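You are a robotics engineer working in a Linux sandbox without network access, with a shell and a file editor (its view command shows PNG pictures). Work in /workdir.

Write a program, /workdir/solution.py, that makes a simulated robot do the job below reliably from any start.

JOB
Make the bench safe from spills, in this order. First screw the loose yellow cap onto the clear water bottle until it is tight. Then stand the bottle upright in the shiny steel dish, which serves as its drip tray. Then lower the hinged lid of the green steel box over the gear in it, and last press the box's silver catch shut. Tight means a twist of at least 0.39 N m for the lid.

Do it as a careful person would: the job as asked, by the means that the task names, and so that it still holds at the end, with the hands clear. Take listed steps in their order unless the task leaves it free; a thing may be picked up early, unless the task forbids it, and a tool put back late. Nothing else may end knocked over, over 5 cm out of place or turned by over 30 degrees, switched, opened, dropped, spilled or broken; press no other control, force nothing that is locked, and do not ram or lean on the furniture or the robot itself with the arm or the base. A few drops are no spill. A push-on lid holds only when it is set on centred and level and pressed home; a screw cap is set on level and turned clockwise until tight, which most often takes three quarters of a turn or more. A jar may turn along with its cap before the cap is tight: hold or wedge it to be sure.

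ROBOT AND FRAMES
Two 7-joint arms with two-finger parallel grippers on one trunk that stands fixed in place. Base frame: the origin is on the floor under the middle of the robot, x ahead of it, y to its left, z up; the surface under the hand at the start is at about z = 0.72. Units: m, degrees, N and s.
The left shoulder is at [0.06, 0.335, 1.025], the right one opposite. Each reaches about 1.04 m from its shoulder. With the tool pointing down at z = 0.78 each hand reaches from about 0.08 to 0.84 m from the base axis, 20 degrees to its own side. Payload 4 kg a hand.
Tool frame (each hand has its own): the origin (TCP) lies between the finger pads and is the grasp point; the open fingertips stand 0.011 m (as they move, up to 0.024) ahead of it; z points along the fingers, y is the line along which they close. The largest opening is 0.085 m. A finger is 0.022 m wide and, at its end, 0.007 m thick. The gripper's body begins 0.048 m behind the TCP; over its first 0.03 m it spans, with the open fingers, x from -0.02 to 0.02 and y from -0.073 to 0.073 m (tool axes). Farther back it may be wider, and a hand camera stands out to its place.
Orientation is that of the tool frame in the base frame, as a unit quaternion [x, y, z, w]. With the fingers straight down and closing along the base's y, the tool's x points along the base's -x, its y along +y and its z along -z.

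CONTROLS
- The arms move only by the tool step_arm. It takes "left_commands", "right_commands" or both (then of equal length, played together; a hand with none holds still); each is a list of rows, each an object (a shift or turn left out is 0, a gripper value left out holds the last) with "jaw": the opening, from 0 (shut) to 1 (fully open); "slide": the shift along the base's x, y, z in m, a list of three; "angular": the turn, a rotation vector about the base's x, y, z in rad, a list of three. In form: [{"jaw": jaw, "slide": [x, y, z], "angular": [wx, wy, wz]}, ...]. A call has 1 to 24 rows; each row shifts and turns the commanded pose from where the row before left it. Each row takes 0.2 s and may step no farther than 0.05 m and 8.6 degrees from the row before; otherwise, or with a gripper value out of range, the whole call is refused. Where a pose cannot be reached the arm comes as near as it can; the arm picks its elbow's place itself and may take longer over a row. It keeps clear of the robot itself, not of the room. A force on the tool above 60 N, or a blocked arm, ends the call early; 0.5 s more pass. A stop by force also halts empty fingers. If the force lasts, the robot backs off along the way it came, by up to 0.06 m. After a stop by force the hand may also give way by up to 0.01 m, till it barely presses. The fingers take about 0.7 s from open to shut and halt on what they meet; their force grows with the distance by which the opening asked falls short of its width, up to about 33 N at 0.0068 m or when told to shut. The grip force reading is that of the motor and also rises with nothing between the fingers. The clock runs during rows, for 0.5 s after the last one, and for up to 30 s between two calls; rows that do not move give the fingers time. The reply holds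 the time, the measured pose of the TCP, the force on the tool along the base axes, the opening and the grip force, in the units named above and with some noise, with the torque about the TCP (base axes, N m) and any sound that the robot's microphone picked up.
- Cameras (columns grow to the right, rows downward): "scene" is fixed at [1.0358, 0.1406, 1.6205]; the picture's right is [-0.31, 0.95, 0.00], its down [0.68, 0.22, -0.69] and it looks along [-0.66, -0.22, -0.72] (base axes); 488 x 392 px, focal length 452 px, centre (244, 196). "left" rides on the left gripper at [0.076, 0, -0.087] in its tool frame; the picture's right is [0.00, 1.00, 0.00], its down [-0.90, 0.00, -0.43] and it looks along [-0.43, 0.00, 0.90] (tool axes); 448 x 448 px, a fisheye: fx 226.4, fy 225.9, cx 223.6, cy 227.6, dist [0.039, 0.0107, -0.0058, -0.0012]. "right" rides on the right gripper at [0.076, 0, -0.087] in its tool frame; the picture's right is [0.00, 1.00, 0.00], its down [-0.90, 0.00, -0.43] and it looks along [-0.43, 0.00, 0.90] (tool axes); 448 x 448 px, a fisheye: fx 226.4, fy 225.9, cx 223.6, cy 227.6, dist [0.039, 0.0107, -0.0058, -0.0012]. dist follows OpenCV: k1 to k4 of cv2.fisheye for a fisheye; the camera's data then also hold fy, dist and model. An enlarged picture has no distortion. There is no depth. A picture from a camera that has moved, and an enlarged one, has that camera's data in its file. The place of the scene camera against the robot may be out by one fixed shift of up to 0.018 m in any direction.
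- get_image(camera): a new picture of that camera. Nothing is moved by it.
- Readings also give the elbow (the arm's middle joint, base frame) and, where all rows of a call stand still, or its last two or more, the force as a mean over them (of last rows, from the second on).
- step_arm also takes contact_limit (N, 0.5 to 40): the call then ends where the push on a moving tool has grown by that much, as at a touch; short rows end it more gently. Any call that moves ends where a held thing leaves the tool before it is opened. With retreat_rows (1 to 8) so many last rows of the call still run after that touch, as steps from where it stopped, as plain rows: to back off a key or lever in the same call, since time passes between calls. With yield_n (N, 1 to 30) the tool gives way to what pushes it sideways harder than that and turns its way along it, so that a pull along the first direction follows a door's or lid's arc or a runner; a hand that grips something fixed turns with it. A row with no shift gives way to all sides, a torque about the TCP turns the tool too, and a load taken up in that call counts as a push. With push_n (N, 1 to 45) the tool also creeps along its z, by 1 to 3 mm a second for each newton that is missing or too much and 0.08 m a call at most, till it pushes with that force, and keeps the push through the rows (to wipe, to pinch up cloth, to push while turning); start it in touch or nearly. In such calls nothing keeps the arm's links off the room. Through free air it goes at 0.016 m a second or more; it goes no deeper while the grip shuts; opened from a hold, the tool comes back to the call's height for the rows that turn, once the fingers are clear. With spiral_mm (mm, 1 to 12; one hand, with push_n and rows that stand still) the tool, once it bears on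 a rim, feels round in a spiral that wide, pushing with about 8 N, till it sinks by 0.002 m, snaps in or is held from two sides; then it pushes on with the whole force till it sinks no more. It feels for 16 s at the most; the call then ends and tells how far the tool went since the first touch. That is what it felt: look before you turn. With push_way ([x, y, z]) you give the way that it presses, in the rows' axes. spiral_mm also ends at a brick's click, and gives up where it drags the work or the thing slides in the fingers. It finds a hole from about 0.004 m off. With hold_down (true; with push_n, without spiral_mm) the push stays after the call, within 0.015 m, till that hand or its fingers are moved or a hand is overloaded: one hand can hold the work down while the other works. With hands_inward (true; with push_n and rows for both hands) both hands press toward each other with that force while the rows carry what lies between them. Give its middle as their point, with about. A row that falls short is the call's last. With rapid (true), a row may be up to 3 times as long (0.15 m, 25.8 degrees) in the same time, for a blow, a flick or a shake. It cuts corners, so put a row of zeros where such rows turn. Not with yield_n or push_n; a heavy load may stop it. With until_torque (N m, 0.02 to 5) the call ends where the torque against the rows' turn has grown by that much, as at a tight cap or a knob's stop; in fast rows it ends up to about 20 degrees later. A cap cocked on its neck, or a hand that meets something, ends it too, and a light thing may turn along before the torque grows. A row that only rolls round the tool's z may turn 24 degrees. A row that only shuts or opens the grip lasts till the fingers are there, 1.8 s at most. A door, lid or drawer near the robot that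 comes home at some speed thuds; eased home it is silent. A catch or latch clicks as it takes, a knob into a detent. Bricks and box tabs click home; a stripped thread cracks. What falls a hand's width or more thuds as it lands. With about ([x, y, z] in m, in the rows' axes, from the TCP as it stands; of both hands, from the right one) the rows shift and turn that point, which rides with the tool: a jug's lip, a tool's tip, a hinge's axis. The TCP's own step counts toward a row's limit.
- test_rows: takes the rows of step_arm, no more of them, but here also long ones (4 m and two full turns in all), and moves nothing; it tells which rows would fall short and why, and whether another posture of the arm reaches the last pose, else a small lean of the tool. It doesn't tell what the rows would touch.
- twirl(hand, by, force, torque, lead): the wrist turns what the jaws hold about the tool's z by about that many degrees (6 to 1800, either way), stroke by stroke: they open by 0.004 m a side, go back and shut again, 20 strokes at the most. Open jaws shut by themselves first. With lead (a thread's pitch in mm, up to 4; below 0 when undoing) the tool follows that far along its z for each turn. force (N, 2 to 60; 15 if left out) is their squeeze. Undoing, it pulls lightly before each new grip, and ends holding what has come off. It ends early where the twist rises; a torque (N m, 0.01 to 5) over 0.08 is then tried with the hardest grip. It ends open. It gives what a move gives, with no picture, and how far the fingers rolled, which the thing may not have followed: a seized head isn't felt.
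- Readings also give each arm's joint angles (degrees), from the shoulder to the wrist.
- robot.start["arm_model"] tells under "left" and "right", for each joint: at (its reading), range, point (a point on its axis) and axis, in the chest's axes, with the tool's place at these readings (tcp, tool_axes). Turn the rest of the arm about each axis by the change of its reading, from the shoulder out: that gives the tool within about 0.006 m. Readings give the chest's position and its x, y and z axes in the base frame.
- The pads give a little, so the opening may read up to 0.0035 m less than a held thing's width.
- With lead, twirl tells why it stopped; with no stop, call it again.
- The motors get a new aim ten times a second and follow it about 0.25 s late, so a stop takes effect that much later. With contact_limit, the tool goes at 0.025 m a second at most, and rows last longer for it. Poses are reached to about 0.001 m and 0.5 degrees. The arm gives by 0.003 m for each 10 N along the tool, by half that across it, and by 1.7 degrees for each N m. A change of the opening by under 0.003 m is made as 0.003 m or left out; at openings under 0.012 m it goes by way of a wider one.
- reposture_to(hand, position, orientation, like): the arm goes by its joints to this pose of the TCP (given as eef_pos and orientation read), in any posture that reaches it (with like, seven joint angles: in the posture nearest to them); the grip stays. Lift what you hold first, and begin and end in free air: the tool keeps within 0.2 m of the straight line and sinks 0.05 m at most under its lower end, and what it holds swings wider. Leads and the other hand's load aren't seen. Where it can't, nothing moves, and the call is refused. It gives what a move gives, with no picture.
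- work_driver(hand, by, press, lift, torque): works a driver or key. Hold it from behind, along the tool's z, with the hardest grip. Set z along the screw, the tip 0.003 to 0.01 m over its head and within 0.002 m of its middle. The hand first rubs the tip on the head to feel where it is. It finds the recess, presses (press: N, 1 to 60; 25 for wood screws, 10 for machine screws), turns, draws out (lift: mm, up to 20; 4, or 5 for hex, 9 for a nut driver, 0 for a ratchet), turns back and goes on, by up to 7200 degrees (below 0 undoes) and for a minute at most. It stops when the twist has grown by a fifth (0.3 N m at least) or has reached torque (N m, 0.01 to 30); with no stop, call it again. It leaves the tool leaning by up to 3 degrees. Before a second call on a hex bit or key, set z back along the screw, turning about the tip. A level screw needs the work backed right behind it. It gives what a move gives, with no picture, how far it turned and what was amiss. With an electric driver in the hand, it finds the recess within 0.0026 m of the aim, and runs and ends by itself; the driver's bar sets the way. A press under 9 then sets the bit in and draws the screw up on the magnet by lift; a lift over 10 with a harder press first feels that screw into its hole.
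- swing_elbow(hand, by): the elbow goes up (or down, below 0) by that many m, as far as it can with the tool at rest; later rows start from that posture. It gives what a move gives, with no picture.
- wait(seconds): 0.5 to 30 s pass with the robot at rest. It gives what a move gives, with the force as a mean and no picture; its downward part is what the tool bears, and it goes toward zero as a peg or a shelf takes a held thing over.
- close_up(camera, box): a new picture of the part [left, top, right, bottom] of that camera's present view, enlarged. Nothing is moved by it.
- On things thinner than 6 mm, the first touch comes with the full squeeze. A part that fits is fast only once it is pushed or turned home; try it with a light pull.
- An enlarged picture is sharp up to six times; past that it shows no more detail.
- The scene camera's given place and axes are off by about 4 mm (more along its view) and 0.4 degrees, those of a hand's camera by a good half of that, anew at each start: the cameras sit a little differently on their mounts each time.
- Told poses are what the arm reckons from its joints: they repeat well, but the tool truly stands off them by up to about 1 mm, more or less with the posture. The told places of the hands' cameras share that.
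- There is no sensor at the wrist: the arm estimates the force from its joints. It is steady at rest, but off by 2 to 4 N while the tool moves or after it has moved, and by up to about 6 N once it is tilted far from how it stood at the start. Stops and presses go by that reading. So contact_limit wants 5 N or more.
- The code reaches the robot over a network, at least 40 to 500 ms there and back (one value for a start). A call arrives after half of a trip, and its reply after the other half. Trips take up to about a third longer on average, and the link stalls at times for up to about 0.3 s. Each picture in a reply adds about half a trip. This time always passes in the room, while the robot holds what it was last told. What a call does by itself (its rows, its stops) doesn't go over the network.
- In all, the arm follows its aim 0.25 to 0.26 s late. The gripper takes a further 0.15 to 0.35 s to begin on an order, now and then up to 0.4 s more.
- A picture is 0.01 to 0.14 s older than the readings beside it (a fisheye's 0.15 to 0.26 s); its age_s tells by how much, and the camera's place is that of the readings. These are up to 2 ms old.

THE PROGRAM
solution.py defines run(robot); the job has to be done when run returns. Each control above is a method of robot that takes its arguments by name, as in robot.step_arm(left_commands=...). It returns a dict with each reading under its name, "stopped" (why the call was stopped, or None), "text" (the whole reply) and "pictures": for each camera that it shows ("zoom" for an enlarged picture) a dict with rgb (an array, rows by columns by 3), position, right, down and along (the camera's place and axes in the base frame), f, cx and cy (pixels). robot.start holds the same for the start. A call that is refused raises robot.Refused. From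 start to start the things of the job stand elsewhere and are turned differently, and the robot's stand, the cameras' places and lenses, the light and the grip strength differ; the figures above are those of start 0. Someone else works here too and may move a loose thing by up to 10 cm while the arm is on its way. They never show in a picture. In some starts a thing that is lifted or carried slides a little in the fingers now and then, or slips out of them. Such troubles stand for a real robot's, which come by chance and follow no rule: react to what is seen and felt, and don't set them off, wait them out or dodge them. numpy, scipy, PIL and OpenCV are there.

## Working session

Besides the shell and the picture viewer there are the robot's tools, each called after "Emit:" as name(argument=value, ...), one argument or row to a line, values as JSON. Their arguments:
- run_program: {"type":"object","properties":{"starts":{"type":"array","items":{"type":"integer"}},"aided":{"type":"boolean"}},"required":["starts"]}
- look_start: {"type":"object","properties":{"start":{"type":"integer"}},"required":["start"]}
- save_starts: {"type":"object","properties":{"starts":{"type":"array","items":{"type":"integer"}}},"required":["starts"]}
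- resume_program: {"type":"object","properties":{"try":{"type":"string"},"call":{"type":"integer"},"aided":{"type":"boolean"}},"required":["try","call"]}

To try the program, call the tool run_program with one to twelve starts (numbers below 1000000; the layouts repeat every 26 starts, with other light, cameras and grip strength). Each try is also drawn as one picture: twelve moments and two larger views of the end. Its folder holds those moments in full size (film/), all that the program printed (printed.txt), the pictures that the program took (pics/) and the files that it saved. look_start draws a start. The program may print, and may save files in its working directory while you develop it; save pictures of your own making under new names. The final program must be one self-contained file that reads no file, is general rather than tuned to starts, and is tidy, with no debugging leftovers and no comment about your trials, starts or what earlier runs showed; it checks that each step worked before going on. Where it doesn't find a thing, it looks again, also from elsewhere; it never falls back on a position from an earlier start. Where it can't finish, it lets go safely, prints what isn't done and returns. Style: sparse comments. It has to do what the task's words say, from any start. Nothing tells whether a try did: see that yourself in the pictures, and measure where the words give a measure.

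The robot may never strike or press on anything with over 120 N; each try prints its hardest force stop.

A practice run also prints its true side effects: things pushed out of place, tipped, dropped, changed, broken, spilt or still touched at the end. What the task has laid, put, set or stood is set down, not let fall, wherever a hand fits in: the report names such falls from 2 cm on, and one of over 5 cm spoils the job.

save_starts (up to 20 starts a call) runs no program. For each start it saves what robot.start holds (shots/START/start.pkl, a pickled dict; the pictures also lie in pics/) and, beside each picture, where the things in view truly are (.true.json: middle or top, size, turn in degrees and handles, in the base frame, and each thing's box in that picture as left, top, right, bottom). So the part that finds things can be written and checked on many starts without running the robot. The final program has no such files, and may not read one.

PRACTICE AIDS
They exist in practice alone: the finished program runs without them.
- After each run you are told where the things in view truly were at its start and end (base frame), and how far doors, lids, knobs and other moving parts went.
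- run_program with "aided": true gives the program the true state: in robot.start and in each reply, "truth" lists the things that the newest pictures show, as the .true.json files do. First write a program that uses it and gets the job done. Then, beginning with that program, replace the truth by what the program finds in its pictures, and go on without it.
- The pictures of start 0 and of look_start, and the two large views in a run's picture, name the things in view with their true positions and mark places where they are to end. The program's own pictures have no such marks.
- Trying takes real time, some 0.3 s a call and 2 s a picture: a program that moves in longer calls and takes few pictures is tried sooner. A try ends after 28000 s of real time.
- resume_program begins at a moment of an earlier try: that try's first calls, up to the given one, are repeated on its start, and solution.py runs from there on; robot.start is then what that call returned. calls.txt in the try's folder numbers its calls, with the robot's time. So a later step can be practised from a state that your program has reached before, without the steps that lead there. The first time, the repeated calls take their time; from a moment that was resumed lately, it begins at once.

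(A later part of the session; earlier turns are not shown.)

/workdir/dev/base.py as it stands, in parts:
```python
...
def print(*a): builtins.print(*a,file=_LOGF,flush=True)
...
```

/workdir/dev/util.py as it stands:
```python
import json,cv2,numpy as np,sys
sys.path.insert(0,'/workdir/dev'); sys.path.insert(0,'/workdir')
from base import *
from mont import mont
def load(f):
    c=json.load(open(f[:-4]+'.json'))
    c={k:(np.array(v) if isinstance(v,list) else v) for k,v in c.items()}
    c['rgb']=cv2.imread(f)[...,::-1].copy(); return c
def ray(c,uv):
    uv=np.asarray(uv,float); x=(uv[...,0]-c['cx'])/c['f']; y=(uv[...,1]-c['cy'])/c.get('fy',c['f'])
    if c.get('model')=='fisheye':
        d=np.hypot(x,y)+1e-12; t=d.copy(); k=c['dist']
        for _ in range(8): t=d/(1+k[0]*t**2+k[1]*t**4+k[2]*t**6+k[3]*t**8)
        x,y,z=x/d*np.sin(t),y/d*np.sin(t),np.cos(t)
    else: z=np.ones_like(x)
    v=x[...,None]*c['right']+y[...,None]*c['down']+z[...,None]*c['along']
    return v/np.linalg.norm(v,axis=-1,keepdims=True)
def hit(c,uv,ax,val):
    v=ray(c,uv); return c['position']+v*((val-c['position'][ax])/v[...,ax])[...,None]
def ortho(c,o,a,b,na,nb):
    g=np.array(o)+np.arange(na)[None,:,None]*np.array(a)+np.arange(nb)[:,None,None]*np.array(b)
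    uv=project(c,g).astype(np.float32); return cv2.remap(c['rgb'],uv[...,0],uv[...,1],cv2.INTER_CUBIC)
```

```bash
cd /workdir && cat runs/023_start26/printed.txt | cut -c1-200; grep -n -E "^CALL.*(pick_cap|free_left)|TRUE lid|PRINT" runs/023_start26/dev.txt | cut -c1-230 | sed -n 1,110p
```

```text
Trying to screw the cap on: the left hand was stopped in row 8 (left hand): the held thing left the tool; the commanded pose is now the measured one
Trying to screw the cap on: the left hand cannot reach [ 0.412 -0.02   1.   ]
Trying to take the left hand clear: the left hand cannot reach [ 0.408 -0.02   1.08 ]
Trying to screw the cap on: the left hand cannot reach [ 0.406 -0.019  1.08 ]
Trying to take the left hand clear: the left hand cannot reach [ 0.403 -0.018  1.08 ]
Trying to screw the cap on: the left hand cannot reach [ 0.401 -0.018  1.08 ]
Trying to take the left hand clear: the left hand cannot reach [ 0.398 -0.018  1.08 ]
Trying to screw the cap on: the left hand cannot reach [ 0.396 -0.017  1.08 ]
Trying to take the left hand clear: the left hand cannot reach [ 0.395 -0.017  1.08 ]
Trying to screw the cap on: the left hand was stopped in row 13 (left hand): the held thing left the tool; the commanded pose is now the measured one
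Not done: screw the cap on; stand the bottle in the dish; lower the box's lid; press the catch shut
5:TRUE lid [470.0, -50.0, 726.0, 0.0]
62:CALL 67 pick_cap step_arm left t 86.0 [0.4197, -0.1793, 1.0012] w 0.0524 F [-0.1, 0.3, -0.1] j [52, 47, -8, 43, 6, 90, 77] 
63:CALL 68 pick_cap step_arm left t 87.5 [0.4691, -0.0494, 1.0009] w 0.0524 F [0.2, 0.8, -0.6] j [36, 37, -14, 64, 8, 80, 117] 
64:CALL 69 pick_cap/look_at_cap step_arm left t 89.1 [0.4704, -0.0504, 0.8699] w 0.0524 F [1.5, -0.3, 0.1] j [36, 44, -12, 76, 10, 62, 115] 
66:CALL 72 pick_cap/look_at_cap step_arm left t 91.0 [0.4691, -0.049, 0.7949] w 0.0524 F [-0.7, 0.0, 0.1] j [36, 49, -12, 81, 11, 51, 113] 
68:CALL 75 pick_cap/look_at_cap step_arm left t 92.7 [0.4691, -0.0485, 0.7696] w 0.0524 F [0.2, 0.2, 0.1] j [36, 52, -12, 82, 12, 48, 113] 
70:CALL 78 pick_cap step_arm left t 94.4 [0.4688, -0.0483, 0.7646] w 0.0524 F [-1.2, -1.1, 1.9] j [36, 52, -12, 82, 12, 48, 113] 
71:CALL 79 pick_cap step_arm left t 98.5 [0.4691, -0.049, 0.7402] w 0.0524 F [-0.2, -0.4, 2.3] j [36, 54, -11, 82, 13, 45, 113] EXTRA ["stopped in row 17 (left hand): the force on the tool changed by as much as was asked; the comm
72:CALL 80 pick_cap step_arm left t 99.4 [0.4689, -0.0482, 0.7437] w 0.0524 F [0.5, -0.6, -0.3] j [36, 54, -11, 82, 13, 45, 113] 
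73:CALL 81 pick_cap/shut_on_cap step_arm left t 101.4 [0.469, -0.0486, 0.744] w 0.0313 F [0.7, -0.2, -0.6] j [36, 54, -11, 82, 13, 46, 113] 
74:CALL 82 pick_cap step_arm left t 103.6 [0.4687, -0.0481, 0.8877] w 0.0 F [0.2, -0.2, -0.4] j [34, 42, -15, 76, 11, 63, 114] EXTRA ['stopped in row 8 (left hand): the held thing left the tool; the commanded pose is now the measu
75:PRINT Trying to screw the cap on: the left hand was stopped in row 8 (left hand): the held thing left the tool; the commanded pose is now the measured one
76:CALL 83 free_left step_arm left t 105.2 [0.4687, -0.0482, 0.8877] w 0.0471 F [0.2, -0.1, -0.4] j [35, 42, -15, 76, 11, 64, 114] 
77:CALL 84 free_left step_arm left t 106.7 [0.4688, -0.0477, 0.9479] w 0.0471 F [0.9, 1.2, 0.1] j [34, 39, -16, 70, 11, 72, 115] 
78:CALL 85 free_left step_arm left t 108.4 [0.4685, -0.0479, 1.0794] w 0.0471 F [0.0, -0.1, -0.8] j [38, 34, -16, 55, 14, 90, 114] 
79:CALL 86 free_left step_arm left t 109.9 [0.4686, -0.0479, 1.0797] w 0.0851 F [0.1, 0.1, -0.8] j [38, 34, -16, 55, 14, 90, 114] 
80:TRUE lid [546.0, -28.0, 726.0, 180.0]
123:CALL 140 pick_cap step_arm left t 198.1 [0.4217, -0.1759, 1.0014] w 0.052 F [0.7, 0.2, -1.6] j [53, 47, -5, 44, 4, 89, 79] 
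124:CALL 141 pick_cap step_arm left t 199.9 [0.5453, -0.0291, 1.0002] w 0.052 F [1.1, -0.2, -0.2] j [34, 44, -6, 50, 4, 87, 96] 
125:CALL 142 pick_cap/look_at_cap step_arm left t 201.5 [0.5449, -0.0292, 0.8705] w 0.052 F [-0.1, 1.0, 0.3] j [34, 49, -5, 64, 4, 67, 96] 
127:CALL 145 pick_cap/look_at_cap step_arm left t 203.4 [0.5462, -0.026, 0.7944] w 0.052 F [0.0, 0.9, 0.5] j [34, 54, -5, 69, 5, 57, 96] 
129:CALL 148 pick_cap/tip_cap step_arm left t 206.2 [0.5463, -0.0259, 1.0004] w 0.052 F [0.1, 0.2, -0.8] j [34, 43, -6, 51, 4, 86, 97] 
130:CALL 149 pick_cap/tip_cap step_arm left t 210.3 [0.5422, -0.0269, 0.7802] w 0.052 F [-0.1, 0.7, -0.9] j [68, 51, 29, 103, 35, 10, 93] 
131:CALL 150 pick_cap/tip_cap step_arm left t 214.5 [0.542, -0.0273, 0.7467] w 0.052 F [-0.5, 0.7, -0.8] j [70, 56, 31, 103, 35, 5, 90] 
132:CALL 151 pick_cap/tip_cap/shut_on_cap step_arm left t 216.3 [0.5421, -0.0264, 0.7464] w 0.0315 F [0.3, 1.1, -1.3] j [69, 56, 31, 103, 35, 4, 90] 
133:CALL 152 pick_cap/tip_cap step_arm left t 217.8 [0.5418, -0.026, 0.7814] w 0.0315 F [0.8, -0.4, -2.6] j [68, 50, 29, 103, 36, 9, 92] 
134:CALL 153 pick_cap/tip_cap step_arm left t 223.4 [0.458, -0.0162, 1.0009] w 0.0313 F [0.7, -0.3, -0.2] j [43, 32, 4, 72, -2, 77, 54] 
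135:CALL 154 pick_cap/tip_cap step_arm left t 227.3 [0.3973, -0.0081, 0.8094] w 0.0313 F [0.8, 0.6, 0.3] j [54, 39, 14, 99, -13, 43, -3] 
136:CALL 155 pick_cap/tip_cap step_arm left t 230.3 [0.398, -0.0083, 0.7654] w 0.0313 F [-0.6, 1.0, -3.1] j [74, 62, 18, 143, -19, -70, -28] 
137:CALL 156 pick_cap/tip_cap step_arm left t 233.9 [0.3961, -0.008, 0.7414] w 0.0313 F [0.4, 0.8, -0.6] j [74, 67, 16, 142, -21, -72, -29] EXTRA ["stopped in row 15 (left hand): the force on the tool changed by as much as was ask
138:CALL 157 pick_cap/tip_cap step_arm left t 235.3 [0.3963, -0.0081, 0.7416] w 0.04 F [0.7, 1.7, -1.0] j [74, 66, 16, 142, -20, -72, -29] 
139:CALL 158 pick_cap/tip_cap step_arm left t 236.8 [0.3963, -0.0074, 0.7898] w 0.04 F [0.6, 0.5, -3.3] j [74, 56, 18, 144, -19, -66, -25] 
140:CALL 159 pick_cap/tip_cap step_arm left t 241.4 [0.4134, -0.0197, 0.9981] w 0.04 F [0.5, -0.1, -0.5] j [50, 28, 9, 79, -4, 74, -11] 
141:CALL 160 pick_cap step_arm left t 243.5 [0.4137, -0.0193, 0.9989] w 0.052 F [-0.2, -0.7, -0.6] j [50, 28, 9, 79, -4, 74, -11] 
142:CALL 161 pick_cap step_arm left t 247.0 [0.4141, -0.0169, 1.0002] w 0.052 F [0.0, 0.3, 0.7] j [35, 28, -15, 78, 7, 74, 85] 
143:CALL 162 pick_cap/look_at_cap step_arm left t 248.6 [0.4139, -0.019, 0.8711] w 0.052 F [0.0, 1.1, -0.9] j [36, 37, -14, 90, 10, 54, 82] 
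144:TRUE lid [413.0, -20.0, 736.0, 90.0]
152:CALL 165 pick_cap/look_at_cap step_arm left t 250.8 [0.4123, -0.019, 0.7941] w 0.052 F [1.1, 0.6, -0.2] j [37, 43, -12, 95, 13, 43, 80] 
160:CALL 168 pick_cap/tip_cap step_arm left t 254.1 [0.4118, -0.0196, 1.0009] w 0.052 F [-0.2, -0.5, -1.2] j [35, 28, -16, 78, 8, 74, 84] 
161:CALL 169 pick_cap/tip_cap step_arm left t 259.6 [0.4282, -0.028, 0.7824] w 0.052 F [0.4, -0.5, 1.2] j [41, 71, 1, 42, -7, 101, -9] 
162:CALL 170 pick_cap/tip_cap step_arm left t 264.0 [0.4259, -0.0275, 0.7479] w 0.052 F [-1.0, -0.1, 2.0] j [41, 74, 1, 42, -7, 99, -9] 
163:CALL 171 pick_cap/tip_cap/shut_on_cap step_arm left t 266.1 [0.4259, -0.0275, 0.7479] w 0.0313 F [-0.9, -0.2, 2.0] j [41, 74, 1, 42, -7, 99, -9] 
164:CALL 172 pick_cap/tip_cap step_arm left t 267.6 [0.4268, -0.028, 0.7834] w 0.0313 F [-0.2, 0.1, 0.1] j [41, 71, 1, 42, -7, 102, -9] 
165:CALL 173 pick_cap/tip_cap step_arm left t 272.2 [0.4029, -0.0123, 0.769] w 0.0313 F [0.6, 1.0, -1.2] j [47, 61, 2, 145, 0, -81, -2] 
166:CALL 174 pick_cap/tip_cap step_arm left t 274.9 [0.4031, -0.0119, 0.7546] w 0.0 F [1.0, -0.1, -0.3] j [46, 64, 2, 144, 1, -84, -2] EXTRA ['stopped in row 9 (left hand): the held thing left the tool; the commanded pose is now t
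167:CALL 175 pick_cap/tip_cap step_arm left t 276.5 [0.4032, -0.0119, 0.7545] w 0.04 F [0.5, -0.6, -2.7] j [46, 64, 2, 144, 1, -84, -2] 
168:CALL 176 pick_cap/tip_cap step_arm left t 278.3 [0.4041, -0.0118, 0.7901] w 0.04 F [0.2, 0.8, -3.1] j [13, 70, -42, 145, -12, -83, 41] 
169:CALL 177 pick_cap/tip_cap step_arm left t 282.6 [0.4104, -0.0198, 1.0001] w 0.04 F [0.7, 0.1, -1.6] j [11, 43, -68, 78, -140, -84, 149] 
170:CALL 178 pick_cap step_arm left t 284.0 [0.411, -0.0204, 0.9996] w 0.052 F [1.0, 0.1, -0.7] j [11, 43, -68, 78, -140, -84, 149] 
171:CALL 179 pick_cap step_arm left t 286.4 [0.4113, -0.0203, 0.9993] w 0.052 F [0.9, -0.5, 0.5] j [13, 72, -115, 78, -104, -118, 175] EXTRA ['left hand out of reach, approached as far as the arm can: row 7 (row 7: joint 6, 7 at i
172:CALL 180 pick_cap step_arm left t 287.4 [0.4106, -0.0199, 0.9993] w 0.052 F [0.7, 0.3, 0.6] j [13, 72, -115, 78, -104, -118, 176] EXTRA ['left hand out of reach, approached as far as the arm can: row 1 (row 1: joint 6, 7 at it
173:PRINT Trying to screw the cap on: the left hand cannot reach [ 0.412 -0.02   1.   ]
174:CALL 181 free_left step_arm left t 288.3 [0.4106, -0.0199, 0.9992] w 0.052 F [0.6, 0.5, 0.8] j [13, 72, -115, 78, -104, -118, 176] 
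175:CALL 182 free_left step_arm left t 289.4 [0.4082, -0.02, 1.0106] w 0.052 F [-0.6, 0.4, -2.1] j [14, 71, -115, 77, -104, -118, 175] EXTRA ['left hand out of reach, approached as far as the arm can: row 2 (row 2: joint 6, 7 at i
176:CALL 183 free_left step_arm left t 290.4 [0.4073, -0.0192, 1.0157] w 0.052 F [0.1, 0.0, -1.6] j [13, 70, -114, 77, -106, -117, 175] EXTRA ['left hand out of reach, approached as far as the arm can: row 1 (row 1: joint 6, 7 at 
177:CALL 184 free_left step_arm left t 291.3 [0.4063, -0.0189, 1.0197] w 0.052 F [0.3, 0.4, -1.2] j [13, 69, -115, 76, -106, -118, 175] EXTRA ['left hand out of reach, approached as far as the arm can: row 1 (row 1: joint 6, 7 at 
178:PRINT Trying to take the left hand clear: the left hand cannot reach [ 0.408 -0.02   1.08 ]
179:TRUE lid [416.0, -18.0, 726.0, 0.0]
193:PRINT Trying to screw the cap on: the left hand cannot reach [ 0.406 -0.019  1.08 ]
194:CALL 199 free_left step_arm left t 318.5 [0.4015, -0.0182, 1.0401] w 0.052 F [1.6, 0.7, -0.7] j [13, 66, -114, 75, -108, -118, 175] EXTRA ['left hand out of reach, approached as far as the arm can: row 1 (row 1: joint 6, 7 at 
195:CALL 200 free_left step_arm left t 319.4 [0.4009, -0.0176, 1.043] w 0.052 F [0.3, 0.8, -0.7] j [14, 65, -113, 74, -109, -118, 176] EXTRA ['left hand out of reach, approached as far as the arm can: row 1 (row 1: joint 6, 7 at i
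196:PRINT Trying to take the left hand clear: the left hand cannot reach [ 0.403 -0.018  1.08 ]
200:PRINT Trying to screw the cap on: the left hand cannot reach [ 0.401 -0.018  1.08 ]
201:CALL 204 free_left step_arm left t 323.2 [0.3974, -0.017, 1.055] w 0.052 F [0.7, 0.0, -1.1] j [14, 64, -113, 73, -110, -118, 175] EXTRA ['left hand out of reach, approached as far as the arm can: row 1 (row 1: joint 6, 7 at it
202:CALL 205 free_left step_arm left t 324.2 [0.3965, -0.0173, 1.0562] w 0.052 F [0.5, -0.2, -0.5] j [14, 63, -112, 73, -111, -117, 175] EXTRA ['left hand out of reach, approached as far as the arm can: row 1 (row 1: joint 6, 7 at
203:PRINT Trying to take the left hand clear: the left hand cannot reach [ 0.398 -0.018  1.08 ]
207:PRINT Trying to screw the cap on: the left hand cannot reach [ 0.396 -0.017  1.08 ]
208:CALL 209 free_left step_arm left t 327.9 [0.3933, -0.0159, 1.0704] w 0.052 F [-0.3, -0.3, -0.2] j [14, 61, -111, 72, -112, -118, 175] EXTRA ['left hand out of reach, approached as far as the arm can: row 1 (row 1: joint 6, 7 a
209:CALL 210 free_left step_arm left t 328.9 [0.3918, -0.0164, 1.0708] w 0.052 F [0.3, 0.9, -0.6] j [14, 61, -110, 71, -113, -118, 175] EXTRA ['left hand out of reach, approached as far as the arm can: row 1 (row 1: joint 6, 7 at 
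210:PRINT Trying to take the left hand clear: the left hand cannot reach [ 0.395 -0.017  1.08 ]
244:CALL 254 pick_cap step_arm left t 401.4 [0.4219, -0.1767, 1.0005] w 0.052 F [-0.6, -1.2, -0.2] j [52, 47, -7, 43, 5, 90, 78] 
245:CALL 255 pick_cap step_arm left t 403.2 [0.4146, -0.0173, 0.9996] w 0.052 F [1.1, -1.7, -0.9] j [40, 28, -7, 78, 3, 74, 88] 
246:CALL 256 pick_cap/look_at_cap step_arm left t 404.9 [0.414, -0.017, 0.8702] w 0.052 F [-0.7, 0.6, 0.9] j [41, 36, -5, 91, 4, 54, 87] 
248:CALL 259 pick_cap/look_at_cap step_arm left t 407.1 [0.4148, -0.0169, 0.7954] w 0.052 F [-0.9, 0.1, 0.0] j [41, 42, -5, 95, 5, 42, 86] 
250:CALL 262 pick_cap/look_at_cap step_arm left t 408.8 [0.4151, -0.017, 0.7693] w 0.052 F [-0.7, 0.2, 0.3] j [42, 45, -4, 95, 4, 40, 88] 
252:CALL 265 pick_cap step_arm left t 410.4 [0.4156, -0.0173, 0.7656] w 0.052 F [0.0, -0.1, 0.8] j [42, 46, -3, 96, 4, 39, 87] 
253:CALL 266 pick_cap step_arm left t 414.3 [0.4154, -0.0176, 0.7405] w 0.052 F [0.0, -0.4, 2.0] j [42, 48, -4, 96, 4, 36, 87] EXTRA ["stopped in row 16 (left hand): the force on the tool changed by as much as was asked; the comma
254:CALL 267 pick_cap step_arm left t 415.2 [0.4153, -0.0169, 0.7446] w 0.052 F [-0.5, -0.4, -0.8] j [42, 48, -4, 96, 4, 36, 87] 
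255:CALL 268 pick_cap/shut_on_cap step_arm left t 416.6 [0.4159, -0.0165, 0.7447] w 0.0315 F [-0.5, -0.8, 0.1] j [42, 48, -3, 96, 4, 36, 87] 
256:CALL 269 pick_cap step_arm left t 420.1 [0.4154, -0.0161, 0.9987] w 0.0 F [0.1, 1.4, -0.8] j [41, 28, -6, 79, 3, 73, 88] EXTRA ['heard: thud', 'stopped in row 13 (left hand): the held thing left the tool; the commanded pose is
257:PRINT Trying to screw the cap on: the left hand was stopped in row 13 (left hand): the held thing left the tool; the commanded pose is now the measured one
258:CALL 270 free_left step_arm left t 421.6 [0.4155, -0.0161, 0.9988] w 0.0471 F [0.1, 1.2, -0.6] j [41, 28, -6, 79, 3, 73, 88] 
259:CALL 271 free_left step_arm left t 423.2 [0.4148, -0.0159, 1.0587] w 0.0471 F [-0.3, 0.6, -1.0] j [40, 26, -6, 71, 3, 84, 88] 
260:CALL 272 free_left step_arm left t 424.1 [0.4146, -0.0157, 1.0806] w 0.0471 F [0.3, -0.1, -1.1] j [44, 26, -6, 67, 7, 88, 85] 
261:CALL 273 free_left step_arm left t 425.7 [0.4145, -0.016, 1.0804] w 0.0851 F [0.2, -0.3, -0.9] j [44, 26, -6, 67, 7, 88, 85] 
262:TRUE lid [562.0, 23.0, 726.0, 0.0]
273:PRINT Not done: screw the cap on; stand the bottle in the dish; lower the box's lid; press the catch shut
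```

```bash
cd /workdir && for d in runs/017_* runs/018_* runs/019_* runs/020_* runs/023_*; do echo "== $d $(grep -c 'left the tool' $d/dev.txt)"; grep -E "FIT.*bottle_in_hand/measure_label" $d/dev.txt | sed 's/.*\] d \[//; s/\] rot \[/|/; s/\] q.*//' | awk -F'[ |]+' '{ $1=$1; printf "(%s %s) ", $(NF-3), $(NF-1)}' ; echo; done
```

```text
== runs/017_start10 0

== runs/017_start2 0

== runs/017_start3 0

== runs/017_start4 0

== runs/017_start5 0

== runs/017_start6 0

== runs/017_start7 0

== runs/017_start9 0

== runs/018_start11 0
(0. 0.) (-0. 0.) (0. -0.) (0. -0.) (0. -0.) (-0. 0.) (-0. 0.) 
== runs/018_start12 0
(-0. -0.) (-0. 0.) (0. 0.) (0. 0.) 
== runs/019_start12 0
(0. 0.) (0. 0.) (-1.1 -0.) (0. 0.) (0. 0.) (0. 0.) (0. 0.) 
== runs/019_start13 0
(0. 0.) (0. 0.) (0. -0.) (-0. -0.) (0. 0.) (0. 0.) (-0. -0.) (0.3 -1.) (-0. 0.) (0. 0.) 
== runs/019_start14 0
(0. 0.) (-0. 0.) (0. 0.) (0. 0.) (0. 0.) (0. 0.) (0.5 -1.) (0. -0.) (0. 0.) 
== runs/020_start15 0
(0. 0.) (0. 0.) (-0. 0.) (0. 0.) 
== runs/020_start16 0
(-0. -0.) (-0. 0.) (0. 0.) (0. 0.) (-0. 0.) (-0. 0.) (0. -0.) (0. -0.) 
== runs/020_start17 4

== runs/020_start18 0
(0. 0.) (0. 0.) (-0. 0.) (0. -0.) (-0. 0.) (0. 0.) (0. 0.) 
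== runs/020_start19 0
(0. -0.) (-0. -0.) (-0. 0.) (1. -0.) (0. -0.) (0. -0.) (0. -0.) (0. -0.) 
== runs/020_start20 0
(-0. -0.) (-0. 0.) (-0. -0.) (0. 0.) (0. -0.) (-0.8 -0.) (0. -0.) (-0. 0.) (0. 0.) (0. 0.) 
== runs/023_start21 0
(-0. 0.) (-0. 0.) (0. -0.) (0. 0.) (0. 0.) (-0. 0.) (0. -0.) (-0. 0.) (0. -0.) (0. 0.) (-0. 0.) (0. 0.) (0. 0.) (0. -0.) (0. -0.) 
== runs/023_start22 0

== runs/023_start23 0

== runs/023_start24 2
(0. -0.) (-0. 0.) (-0. 0.) (0. -0.) (0. -0.) (0. 0.) (0. -0.) (0. 0.) (0. 0.) (0. -0.) (-0. -0.) 
== runs/023_start25 0
(0. 0.) (-0. 0.) (-0. 0.) (0. 0.) (0. 0.) (0. 0.) (-0. -0.) (-0. -0.) (-0. -0.) (-0. 0.) (-0. 0.) 
== runs/023_start26 5
(0. 0.) (0. 0.) (0. 0.) (0. 0.) (0. 0.) (0. 0.) (-0. 0.) (-0. 0.) (-0. -0.) (-0. -0.) (0. -0.) (1.7 -0.) 
== runs/023_start34 0
(-0. -0.) (-0. 0.) (0. -0.) (-0. 0.) (0. 0.) (0. 0.) (0. -0.) 
```

```bash
cd /workdir && cat > dev/sl.py <<'E'
import sys,re,glob
for d in sys.argv[1:]:
    T=open(d+'/dev.txt').read()
    out=[]
    for l in T.split('\n'):
        if l.startswith('FIT') and 'bottle_in_hand' in l:
            m=re.search(r'd \[(.*?)\] rot \[(.*?)\] q (.*)',l); a=[float(x) for x in m.group(1).split()]; b=[float(x) for x in m.group(2).split()]
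            out.append('%.0f/%.0f'%(a[2],b[1]))
    print(d[5:],'drops',len([l for l in T.split('\n') if l.startswith('CALL') and 'left the tool' in l]),' '.join(out))
E
python3 dev/sl.py runs/018_* runs/019_* runs/020_* runs/023_*; grep -E "^CALL.*left the tool" runs/*/dev.txt | cut -c1-170
```

```text
018_start11 drops 0 -1/0 -0/-0 -0/-0 0/-1 0/-1 0/-1 0/-1
018_start12 drops 0 -1/-1 -1/0 -1/0 -0/-0
019_start12 drops 0 -1/0 -1/0 -1/-0 -1/0 -0/0 -0/0 -0/1
019_start13 drops 0 -1/-1 -1/-1 -1/-1 -1/0 -2/-0 -1/-0 -0/-1 0/-1 -0/-1 0/-1
019_start14 drops 0 -1/-0 -2/1 -1/0 -1/-0 -2/1 -0/-0 0/-1 0/-0 0/-1
020_start15 drops 0 -1/0 -0/-1 -0/-1 -0/-0
020_start16 drops 0 -1/-0 -1/0 -1/-0 -1/-1 -1/-0 -1/0 -1/-0 -1/-0
020_start17 drops 2 
020_start18 drops 0 -0/0 -1/-0 -0/-0 -0/-1 -0/0 -1/1 -0/1
020_start19 drops 0 1/-1 1/-0 1/-0 1/-0 -1/-0 -0/-1 -0/-0 -0/-0
020_start20 drops 0 -1/-0 -1/0 -2/-0 -1/-0 -1/-1 -1/-0 -1/-0 -0/-0 -1/-0 -0/-1
023_start21 drops 0 -0/-0 -1/-1 -2/0 -2/1 -2/1 0/-2 1/-1 -1/-0 -0/-0 -0/-0 0/-0 -0/0 -1/1 -1/-1 -0/0
023_start22 drops 0 
023_start23 drops 0 
023_start24 drops 1 0/-1 0/-0 -0/-0 -0/-0 0/-0 0/-1 -7/-1 -0/-0 -9/-9 -9/-9 -8/-9
023_start25 drops 0 0/-1 -0/-0 -1/1 -1/1 -1/0 -1/0 -1/0 -0/0 0/-1 -0/-1 -0/-0
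023_start26 drops 3 -0/-0 -1/0 -0/0 -1/1 -0/1 -0/1 -0/-1 -0/-1 -0/-0 0/-0 -0/-0 2/-0
023_start34 drops 0 -1/-0 -1/-0 -0/-0 -0/0 -0/-0 -0/-0 0/-0
runs/020_start17/dev.txt:CALL 58 pick_cap step_arm left t 87.3 [0.4702, -0.0008, 0.9991] w 0.0 F [1.4, 1.8, -1.0] j [48, 32, 15, 72, -8, 77, 12] EXTRA ['heard: thud', 'st
runs/020_start17/dev.txt:CALL 122 pick_cap step_arm left t 202.3 [0.4693, 0.0007, 0.9027] w 0.0 F [1.1, -0.6, -0.9] j [46, 36, 13, 83, -9, 62, 14] EXTRA ['heard: thud', '
runs/023_start24/dev.txt:CALL 79 pick_cap step_arm left t 116.8 [0.5187, 0.0013, 0.8875] w 0.0 F [-1.3, 2.1, 1.2] j [31, 42, -8, 74, 6, 64, 95] EXTRA ['stopped in row 8 (
runs/023_start26/dev.txt:CALL 82 pick_cap step_arm left t 103.6 [0.4687, -0.0481, 0.8877] w 0.0 F [0.2, -0.2, -0.4] j [34, 42, -15, 76, 11, 63, 114] EXTRA ['stopped in ro
runs/023_start26/dev.txt:CALL 174 pick_cap/tip_cap step_arm left t 274.9 [0.4031, -0.0119, 0.7546] w 0.0 F [1.0, -0.1, -0.3] j [46, 64, 2, 144, 1, -84, -2] EXTRA ['stoppe
runs/023_start26/dev.txt:CALL 269 pick_cap step_arm left t 420.1 [0.4154, -0.0161, 0.9987] w 0.0 F [0.1, 1.4, -0.8] j [41, 28, -6, 79, 3, 73, 88] EXTRA ['heard: thud', 's
```

```bash
cd /workdir && cat dev/kin.py; grep -E "^CALL.*tip_cap" runs/022_start17/dev.txt | cut -c1-175; python3 - <<'E'
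import pickle,numpy as np
s=pickle.load(open('/workdir/shots/0/start.pkl','rb'))
m=s['arm_model']['left']
print(m)
E
```

```text
from util import *
import pickle
st=pickle.load(open('/workdir/shots/0/start.pkl','rb'))
def rodr(a,t):
    K=np.array([[0,-a[2],a[1]],[a[2],0,-a[0]],[-a[1],a[0],0]]); return np.eye(3)+np.sin(t)*K+(1-np.cos(t))*K@K
class Arm:
    def __init__(s,h):
        m=st['arm_model'][h]; s.at=np.radians(m['at']); s.rg=np.radians(m['range']); s.pt=np.array(m['point']); s.ax=np.array(m['axis']); s.ax/=np.linalg.norm(s.ax,axis=1)[:,None]
        s.tcp=np.array(m['tcp']); s.R=np.array(m['tool_axes']).T; s.c=np.array(st['chest position'])
    def fk(s,q):
        R=np.eye(3);t=np.zeros(3);P=[];A=[]
        for i in range(7):
            P.append(R@s.pt[i]+t+s.c);A.append(R@s.ax[i])
            Ri=rodr(s.ax[i],q[i]-s.at[i]); t=t+R@(s.pt[i]-Ri@s.pt[i]); R=R@Ri
        return R@s.tcp+t+s.c,R@s.R,np.array(P),np.array(A)
    def ik(s,p,R,q,it=60):
        q=q.copy(); mid=s.rg.mean(1); half=(s.rg[:,1]-s.rg[:,0])/2
        for k in range(it):
            x,Q,P,A=s.fk(q); e=np.r_[p-x,0.3*Rot.from_matrix(R@Q.T).as_rotvec()]
            J=np.r_[np.cross(A,x-P).T,0.3*A.T]; Ji=J.T@np.linalg.inv(J@J.T+1e-4*np.eye(6))
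            g=-((q-mid)/half)**5*0.3
            d=Ji@e+((np.eye(7)-Ji@J)@g if k<it-8 else 0); d*=min(1,0.3/(np.abs(d).max()+1e-9))
            q=np.clip(q+d,s.rg[:,0],s.rg[:,1])
        x,Q,P,A=s.fk(q)
        return q,np.linalg.norm(p-x)+0.3*Rot.from_matrix(R@Q.T).magnitude(),P
def side(yaw,pitch): return Rot.from_euler('z',yaw,degrees=True)*Rot.from_euler('y',pitch-90,degrees=True)*DOWN
if __name__=='__main__':
    A=Arm('right')
    x,Q,P,_=A.fk(np.radians([-23.4, 39.9, -53.9, 120.6, 122.3, 44.6, 61.6])); print(x,Rot.from_matrix(Q@side(0,40).as_matrix().T).magnitude())
    q0=np.radians([-23.4, 39.9, -53.9, 120.6, 122.3, 44.6, 61.6])
    for pitch in [20,35]:
      for pos in [(0.366,-0.247),(0.41,-0.06),(0.47,-0.43),(0.56,-0.15),(0.68,-0.015),(0.68,-0.33),(0.83,-0.19)]:
        for yaw in [0,30,60,90,110]:
            q,e,P=A.ik(np.array([*pos,0.83]),side(yaw,pitch).as_matrix(),q0)
            print(pitch,pos,yaw,np.round(np.degrees(q)),round(e,3),'elbow',np.round(P[3],2),'wrist',np.round(P[5],2))
CALL 51 pick_cap/tip_cap step_arm left t 305.7 [0.4653, 0.005, 1.0011] w 0.0521 F [1.4, 1.3, -1.6] j [37, 31, -2, 73, 1, 76, 96] 
CALL 52 pick_cap/tip_cap step_arm left t 311.3 [0.4703, 0.0027, 0.7896] w 0.0521 F [1.1, -0.6, -1.5] j [42, 60, 18, 63, -21, 81, -8] 
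CALL 53 pick_cap/tip_cap step_arm left t 312.5 [0.4706, 0.0031, 0.7809] w 0.0521 F [1.4, 0.7, 0.1] j [37, 72, 16, 40, -23, 103, -11] 
CALL 54 pick_cap/tip_cap step_arm left t 316.9 [0.4706, 0.003, 0.7458] w 0.0521 F [1.7, 2.0, -0.2] j [37, 76, 15, 40, -23, 100, -11] 
CALL 55 pick_cap/tip_cap/shut_on_cap step_arm left t 319.0 [0.4707, 0.003, 0.746] w 0.0315 F [1.0, 1.8, -0.5] j [37, 75, 15, 40, -23, 100, -11] 
CALL 56 pick_cap/tip_cap step_arm left t 320.5 [0.4697, 0.003, 0.7817] w 0.0315 F [1.5, 1.3, -2.0] j [37, 72, 15, 41, -22, 103, -11] 
CALL 57 pick_cap/tip_cap step_arm left t 324.3 [0.4467, 0.0091, 0.7662] w 0.0315 F [-0.5, 0.8, 3.7] j [75, 59, 20, 135, -33, -53, -25] 
CALL 58 pick_cap/tip_cap step_arm left t 328.0 [0.4475, 0.009, 0.7424] w 0.0315 F [-1.3, -0.8, 4.1] j [75, 63, 18, 133, -34, -55, -27] EXTRA ["stopped in row 15 (left hand): t
CALL 59 pick_cap/tip_cap step_arm left t 329.4 [0.4476, 0.0089, 0.7423] w 0.0403 F [-1.0, -0.9, 3.5] j [75, 63, 18, 133, -34, -55, -27] 
CALL 60 pick_cap/tip_cap step_arm left t 331.0 [0.4468, 0.0096, 0.7894] w 0.0403 F [0.2, 1.4, 2.4] j [76, 54, 20, 136, -34, -50, -22] 
CALL 61 pick_cap/tip_cap step_arm left t 334.6 [0.466, 0.0031, 1.0009] w 0.0403 F [0.4, -0.3, -0.1] j [50, 31, 20, 74, -10, 76, -16] 
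CALL 70 pick_cap/tip_cap step_arm left t 347.3 [0.4657, 0.0069, 1.0011] w 0.0524 F [-0.3, 1.0, -1.3] j [33, 31, -9, 74, 4, 76, 93] 
CALL 71 pick_cap/tip_cap step_arm left t 352.9 [0.4828, 0.0025, 0.7917] w 0.0524 F [0.2, 0.2, 1.2] j [39, 60, 13, 60, -17, 82, -10] 
CALL 72 pick_cap/tip_cap step_arm left t 354.2 [0.4821, 0.0019, 0.7818] w 0.0524 F [1.0, 0.8, -0.2] j [34, 74, 8, 35, -16, 105, -14] 
CALL 73 pick_cap/tip_cap step_arm left t 358.4 [0.4823, 0.0018, 0.7476] w 0.0524 F [0.5, 2.2, -0.8] j [34, 77, 8, 35, -16, 102, -13] 
CALL 74 pick_cap/tip_cap/shut_on_cap step_arm left t 360.5 [0.4824, 0.0016, 0.7482] w 0.0315 F [0.4, 1.5, -0.5] j [34, 77, 8, 35, -16, 102, -13] 
CALL 75 pick_cap/tip_cap step_arm left t 362.2 [0.4821, 0.0031, 0.7829] w 0.0315 F [1.2, 1.8, -0.4] j [34, 74, 7, 35, -16, 106, -14] 
CALL 76 pick_cap/tip_cap step_arm left t 367.0 [0.453, 0.0063, 0.7683] w 0.0315 F [0.4, 0.2, 2.3] j [98, 66, 43, 124, -48, -21, -33] 
CALL 77 pick_cap/tip_cap step_arm left t 371.1 [0.4529, 0.0063, 0.7432] w 0.0315 F [1.4, 0.6, 3.8] j [96, 69, 41, 123, -49, -23, -35] EXTRA ["stopped in row 16 (left hand): th
CALL 78 pick_cap/tip_cap step_arm left t 372.4 [0.4528, 0.0065, 0.7432] w 0.0403 F [1.3, 0.9, 3.1] j [96, 69, 41, 123, -49, -23, -35] 
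CALL 79 pick_cap/tip_cap step_arm left t 374.4 [0.4526, 0.0065, 0.7901] w 0.0403 F [0.2, -0.1, 2.6] j [96, 60, 41, 125, -56, -23, -21] 
CALL 80 pick_cap/tip_cap step_arm left t 377.8 [0.4659, 0.0069, 1.0005] w 0.0403 F [0.0, 0.4, 0.8] j [57, 33, 33, 74, -18, 78, -24] 
{'at': [1.53, 17.4, -34.82, 75.75, 9.87, 89.84, 144.86], 'range': [[-175.0, 175.0], [-126.0, 126.0], [-175.0, 175.0], [2.0, 145.0], [-175.0, 175.0], [-117.0, 117.0], [-175.0, 175.0]], 'point': [[0.06, 0.33, -0.1284], [0.0601, 0.3354, 0.0], [0.1232, 0.3401, 0.2008], [0.1825, 0.3332, 0.4026], [0.3493, 0.2082, 0.403], [0.4359, 0.1471, 0.4027], [0.4358, 0.147, 0.2352]], 'axis': [[0.0, 0.0, -1.0], [0.0268, 0.9996, 0.0], [0.299, -0.008, 0.9542], [0.5666, 0.8061, -0.1708], [0.8178, -0.5755, -0.0031], [0.5755, 0.8178, 0.0006], [0.0001, 0.0007, -1.0]], 'slides': [False, False, False, False, False, False, False], 'tcp': [0.4358, 0.1471, 0.0932], 'tool_axes': [[-1.0, -0.0002, -0.0001], [-0.0002, 1.0, 0.0007], [0.0001, 0.0007, -1.0]]}
```

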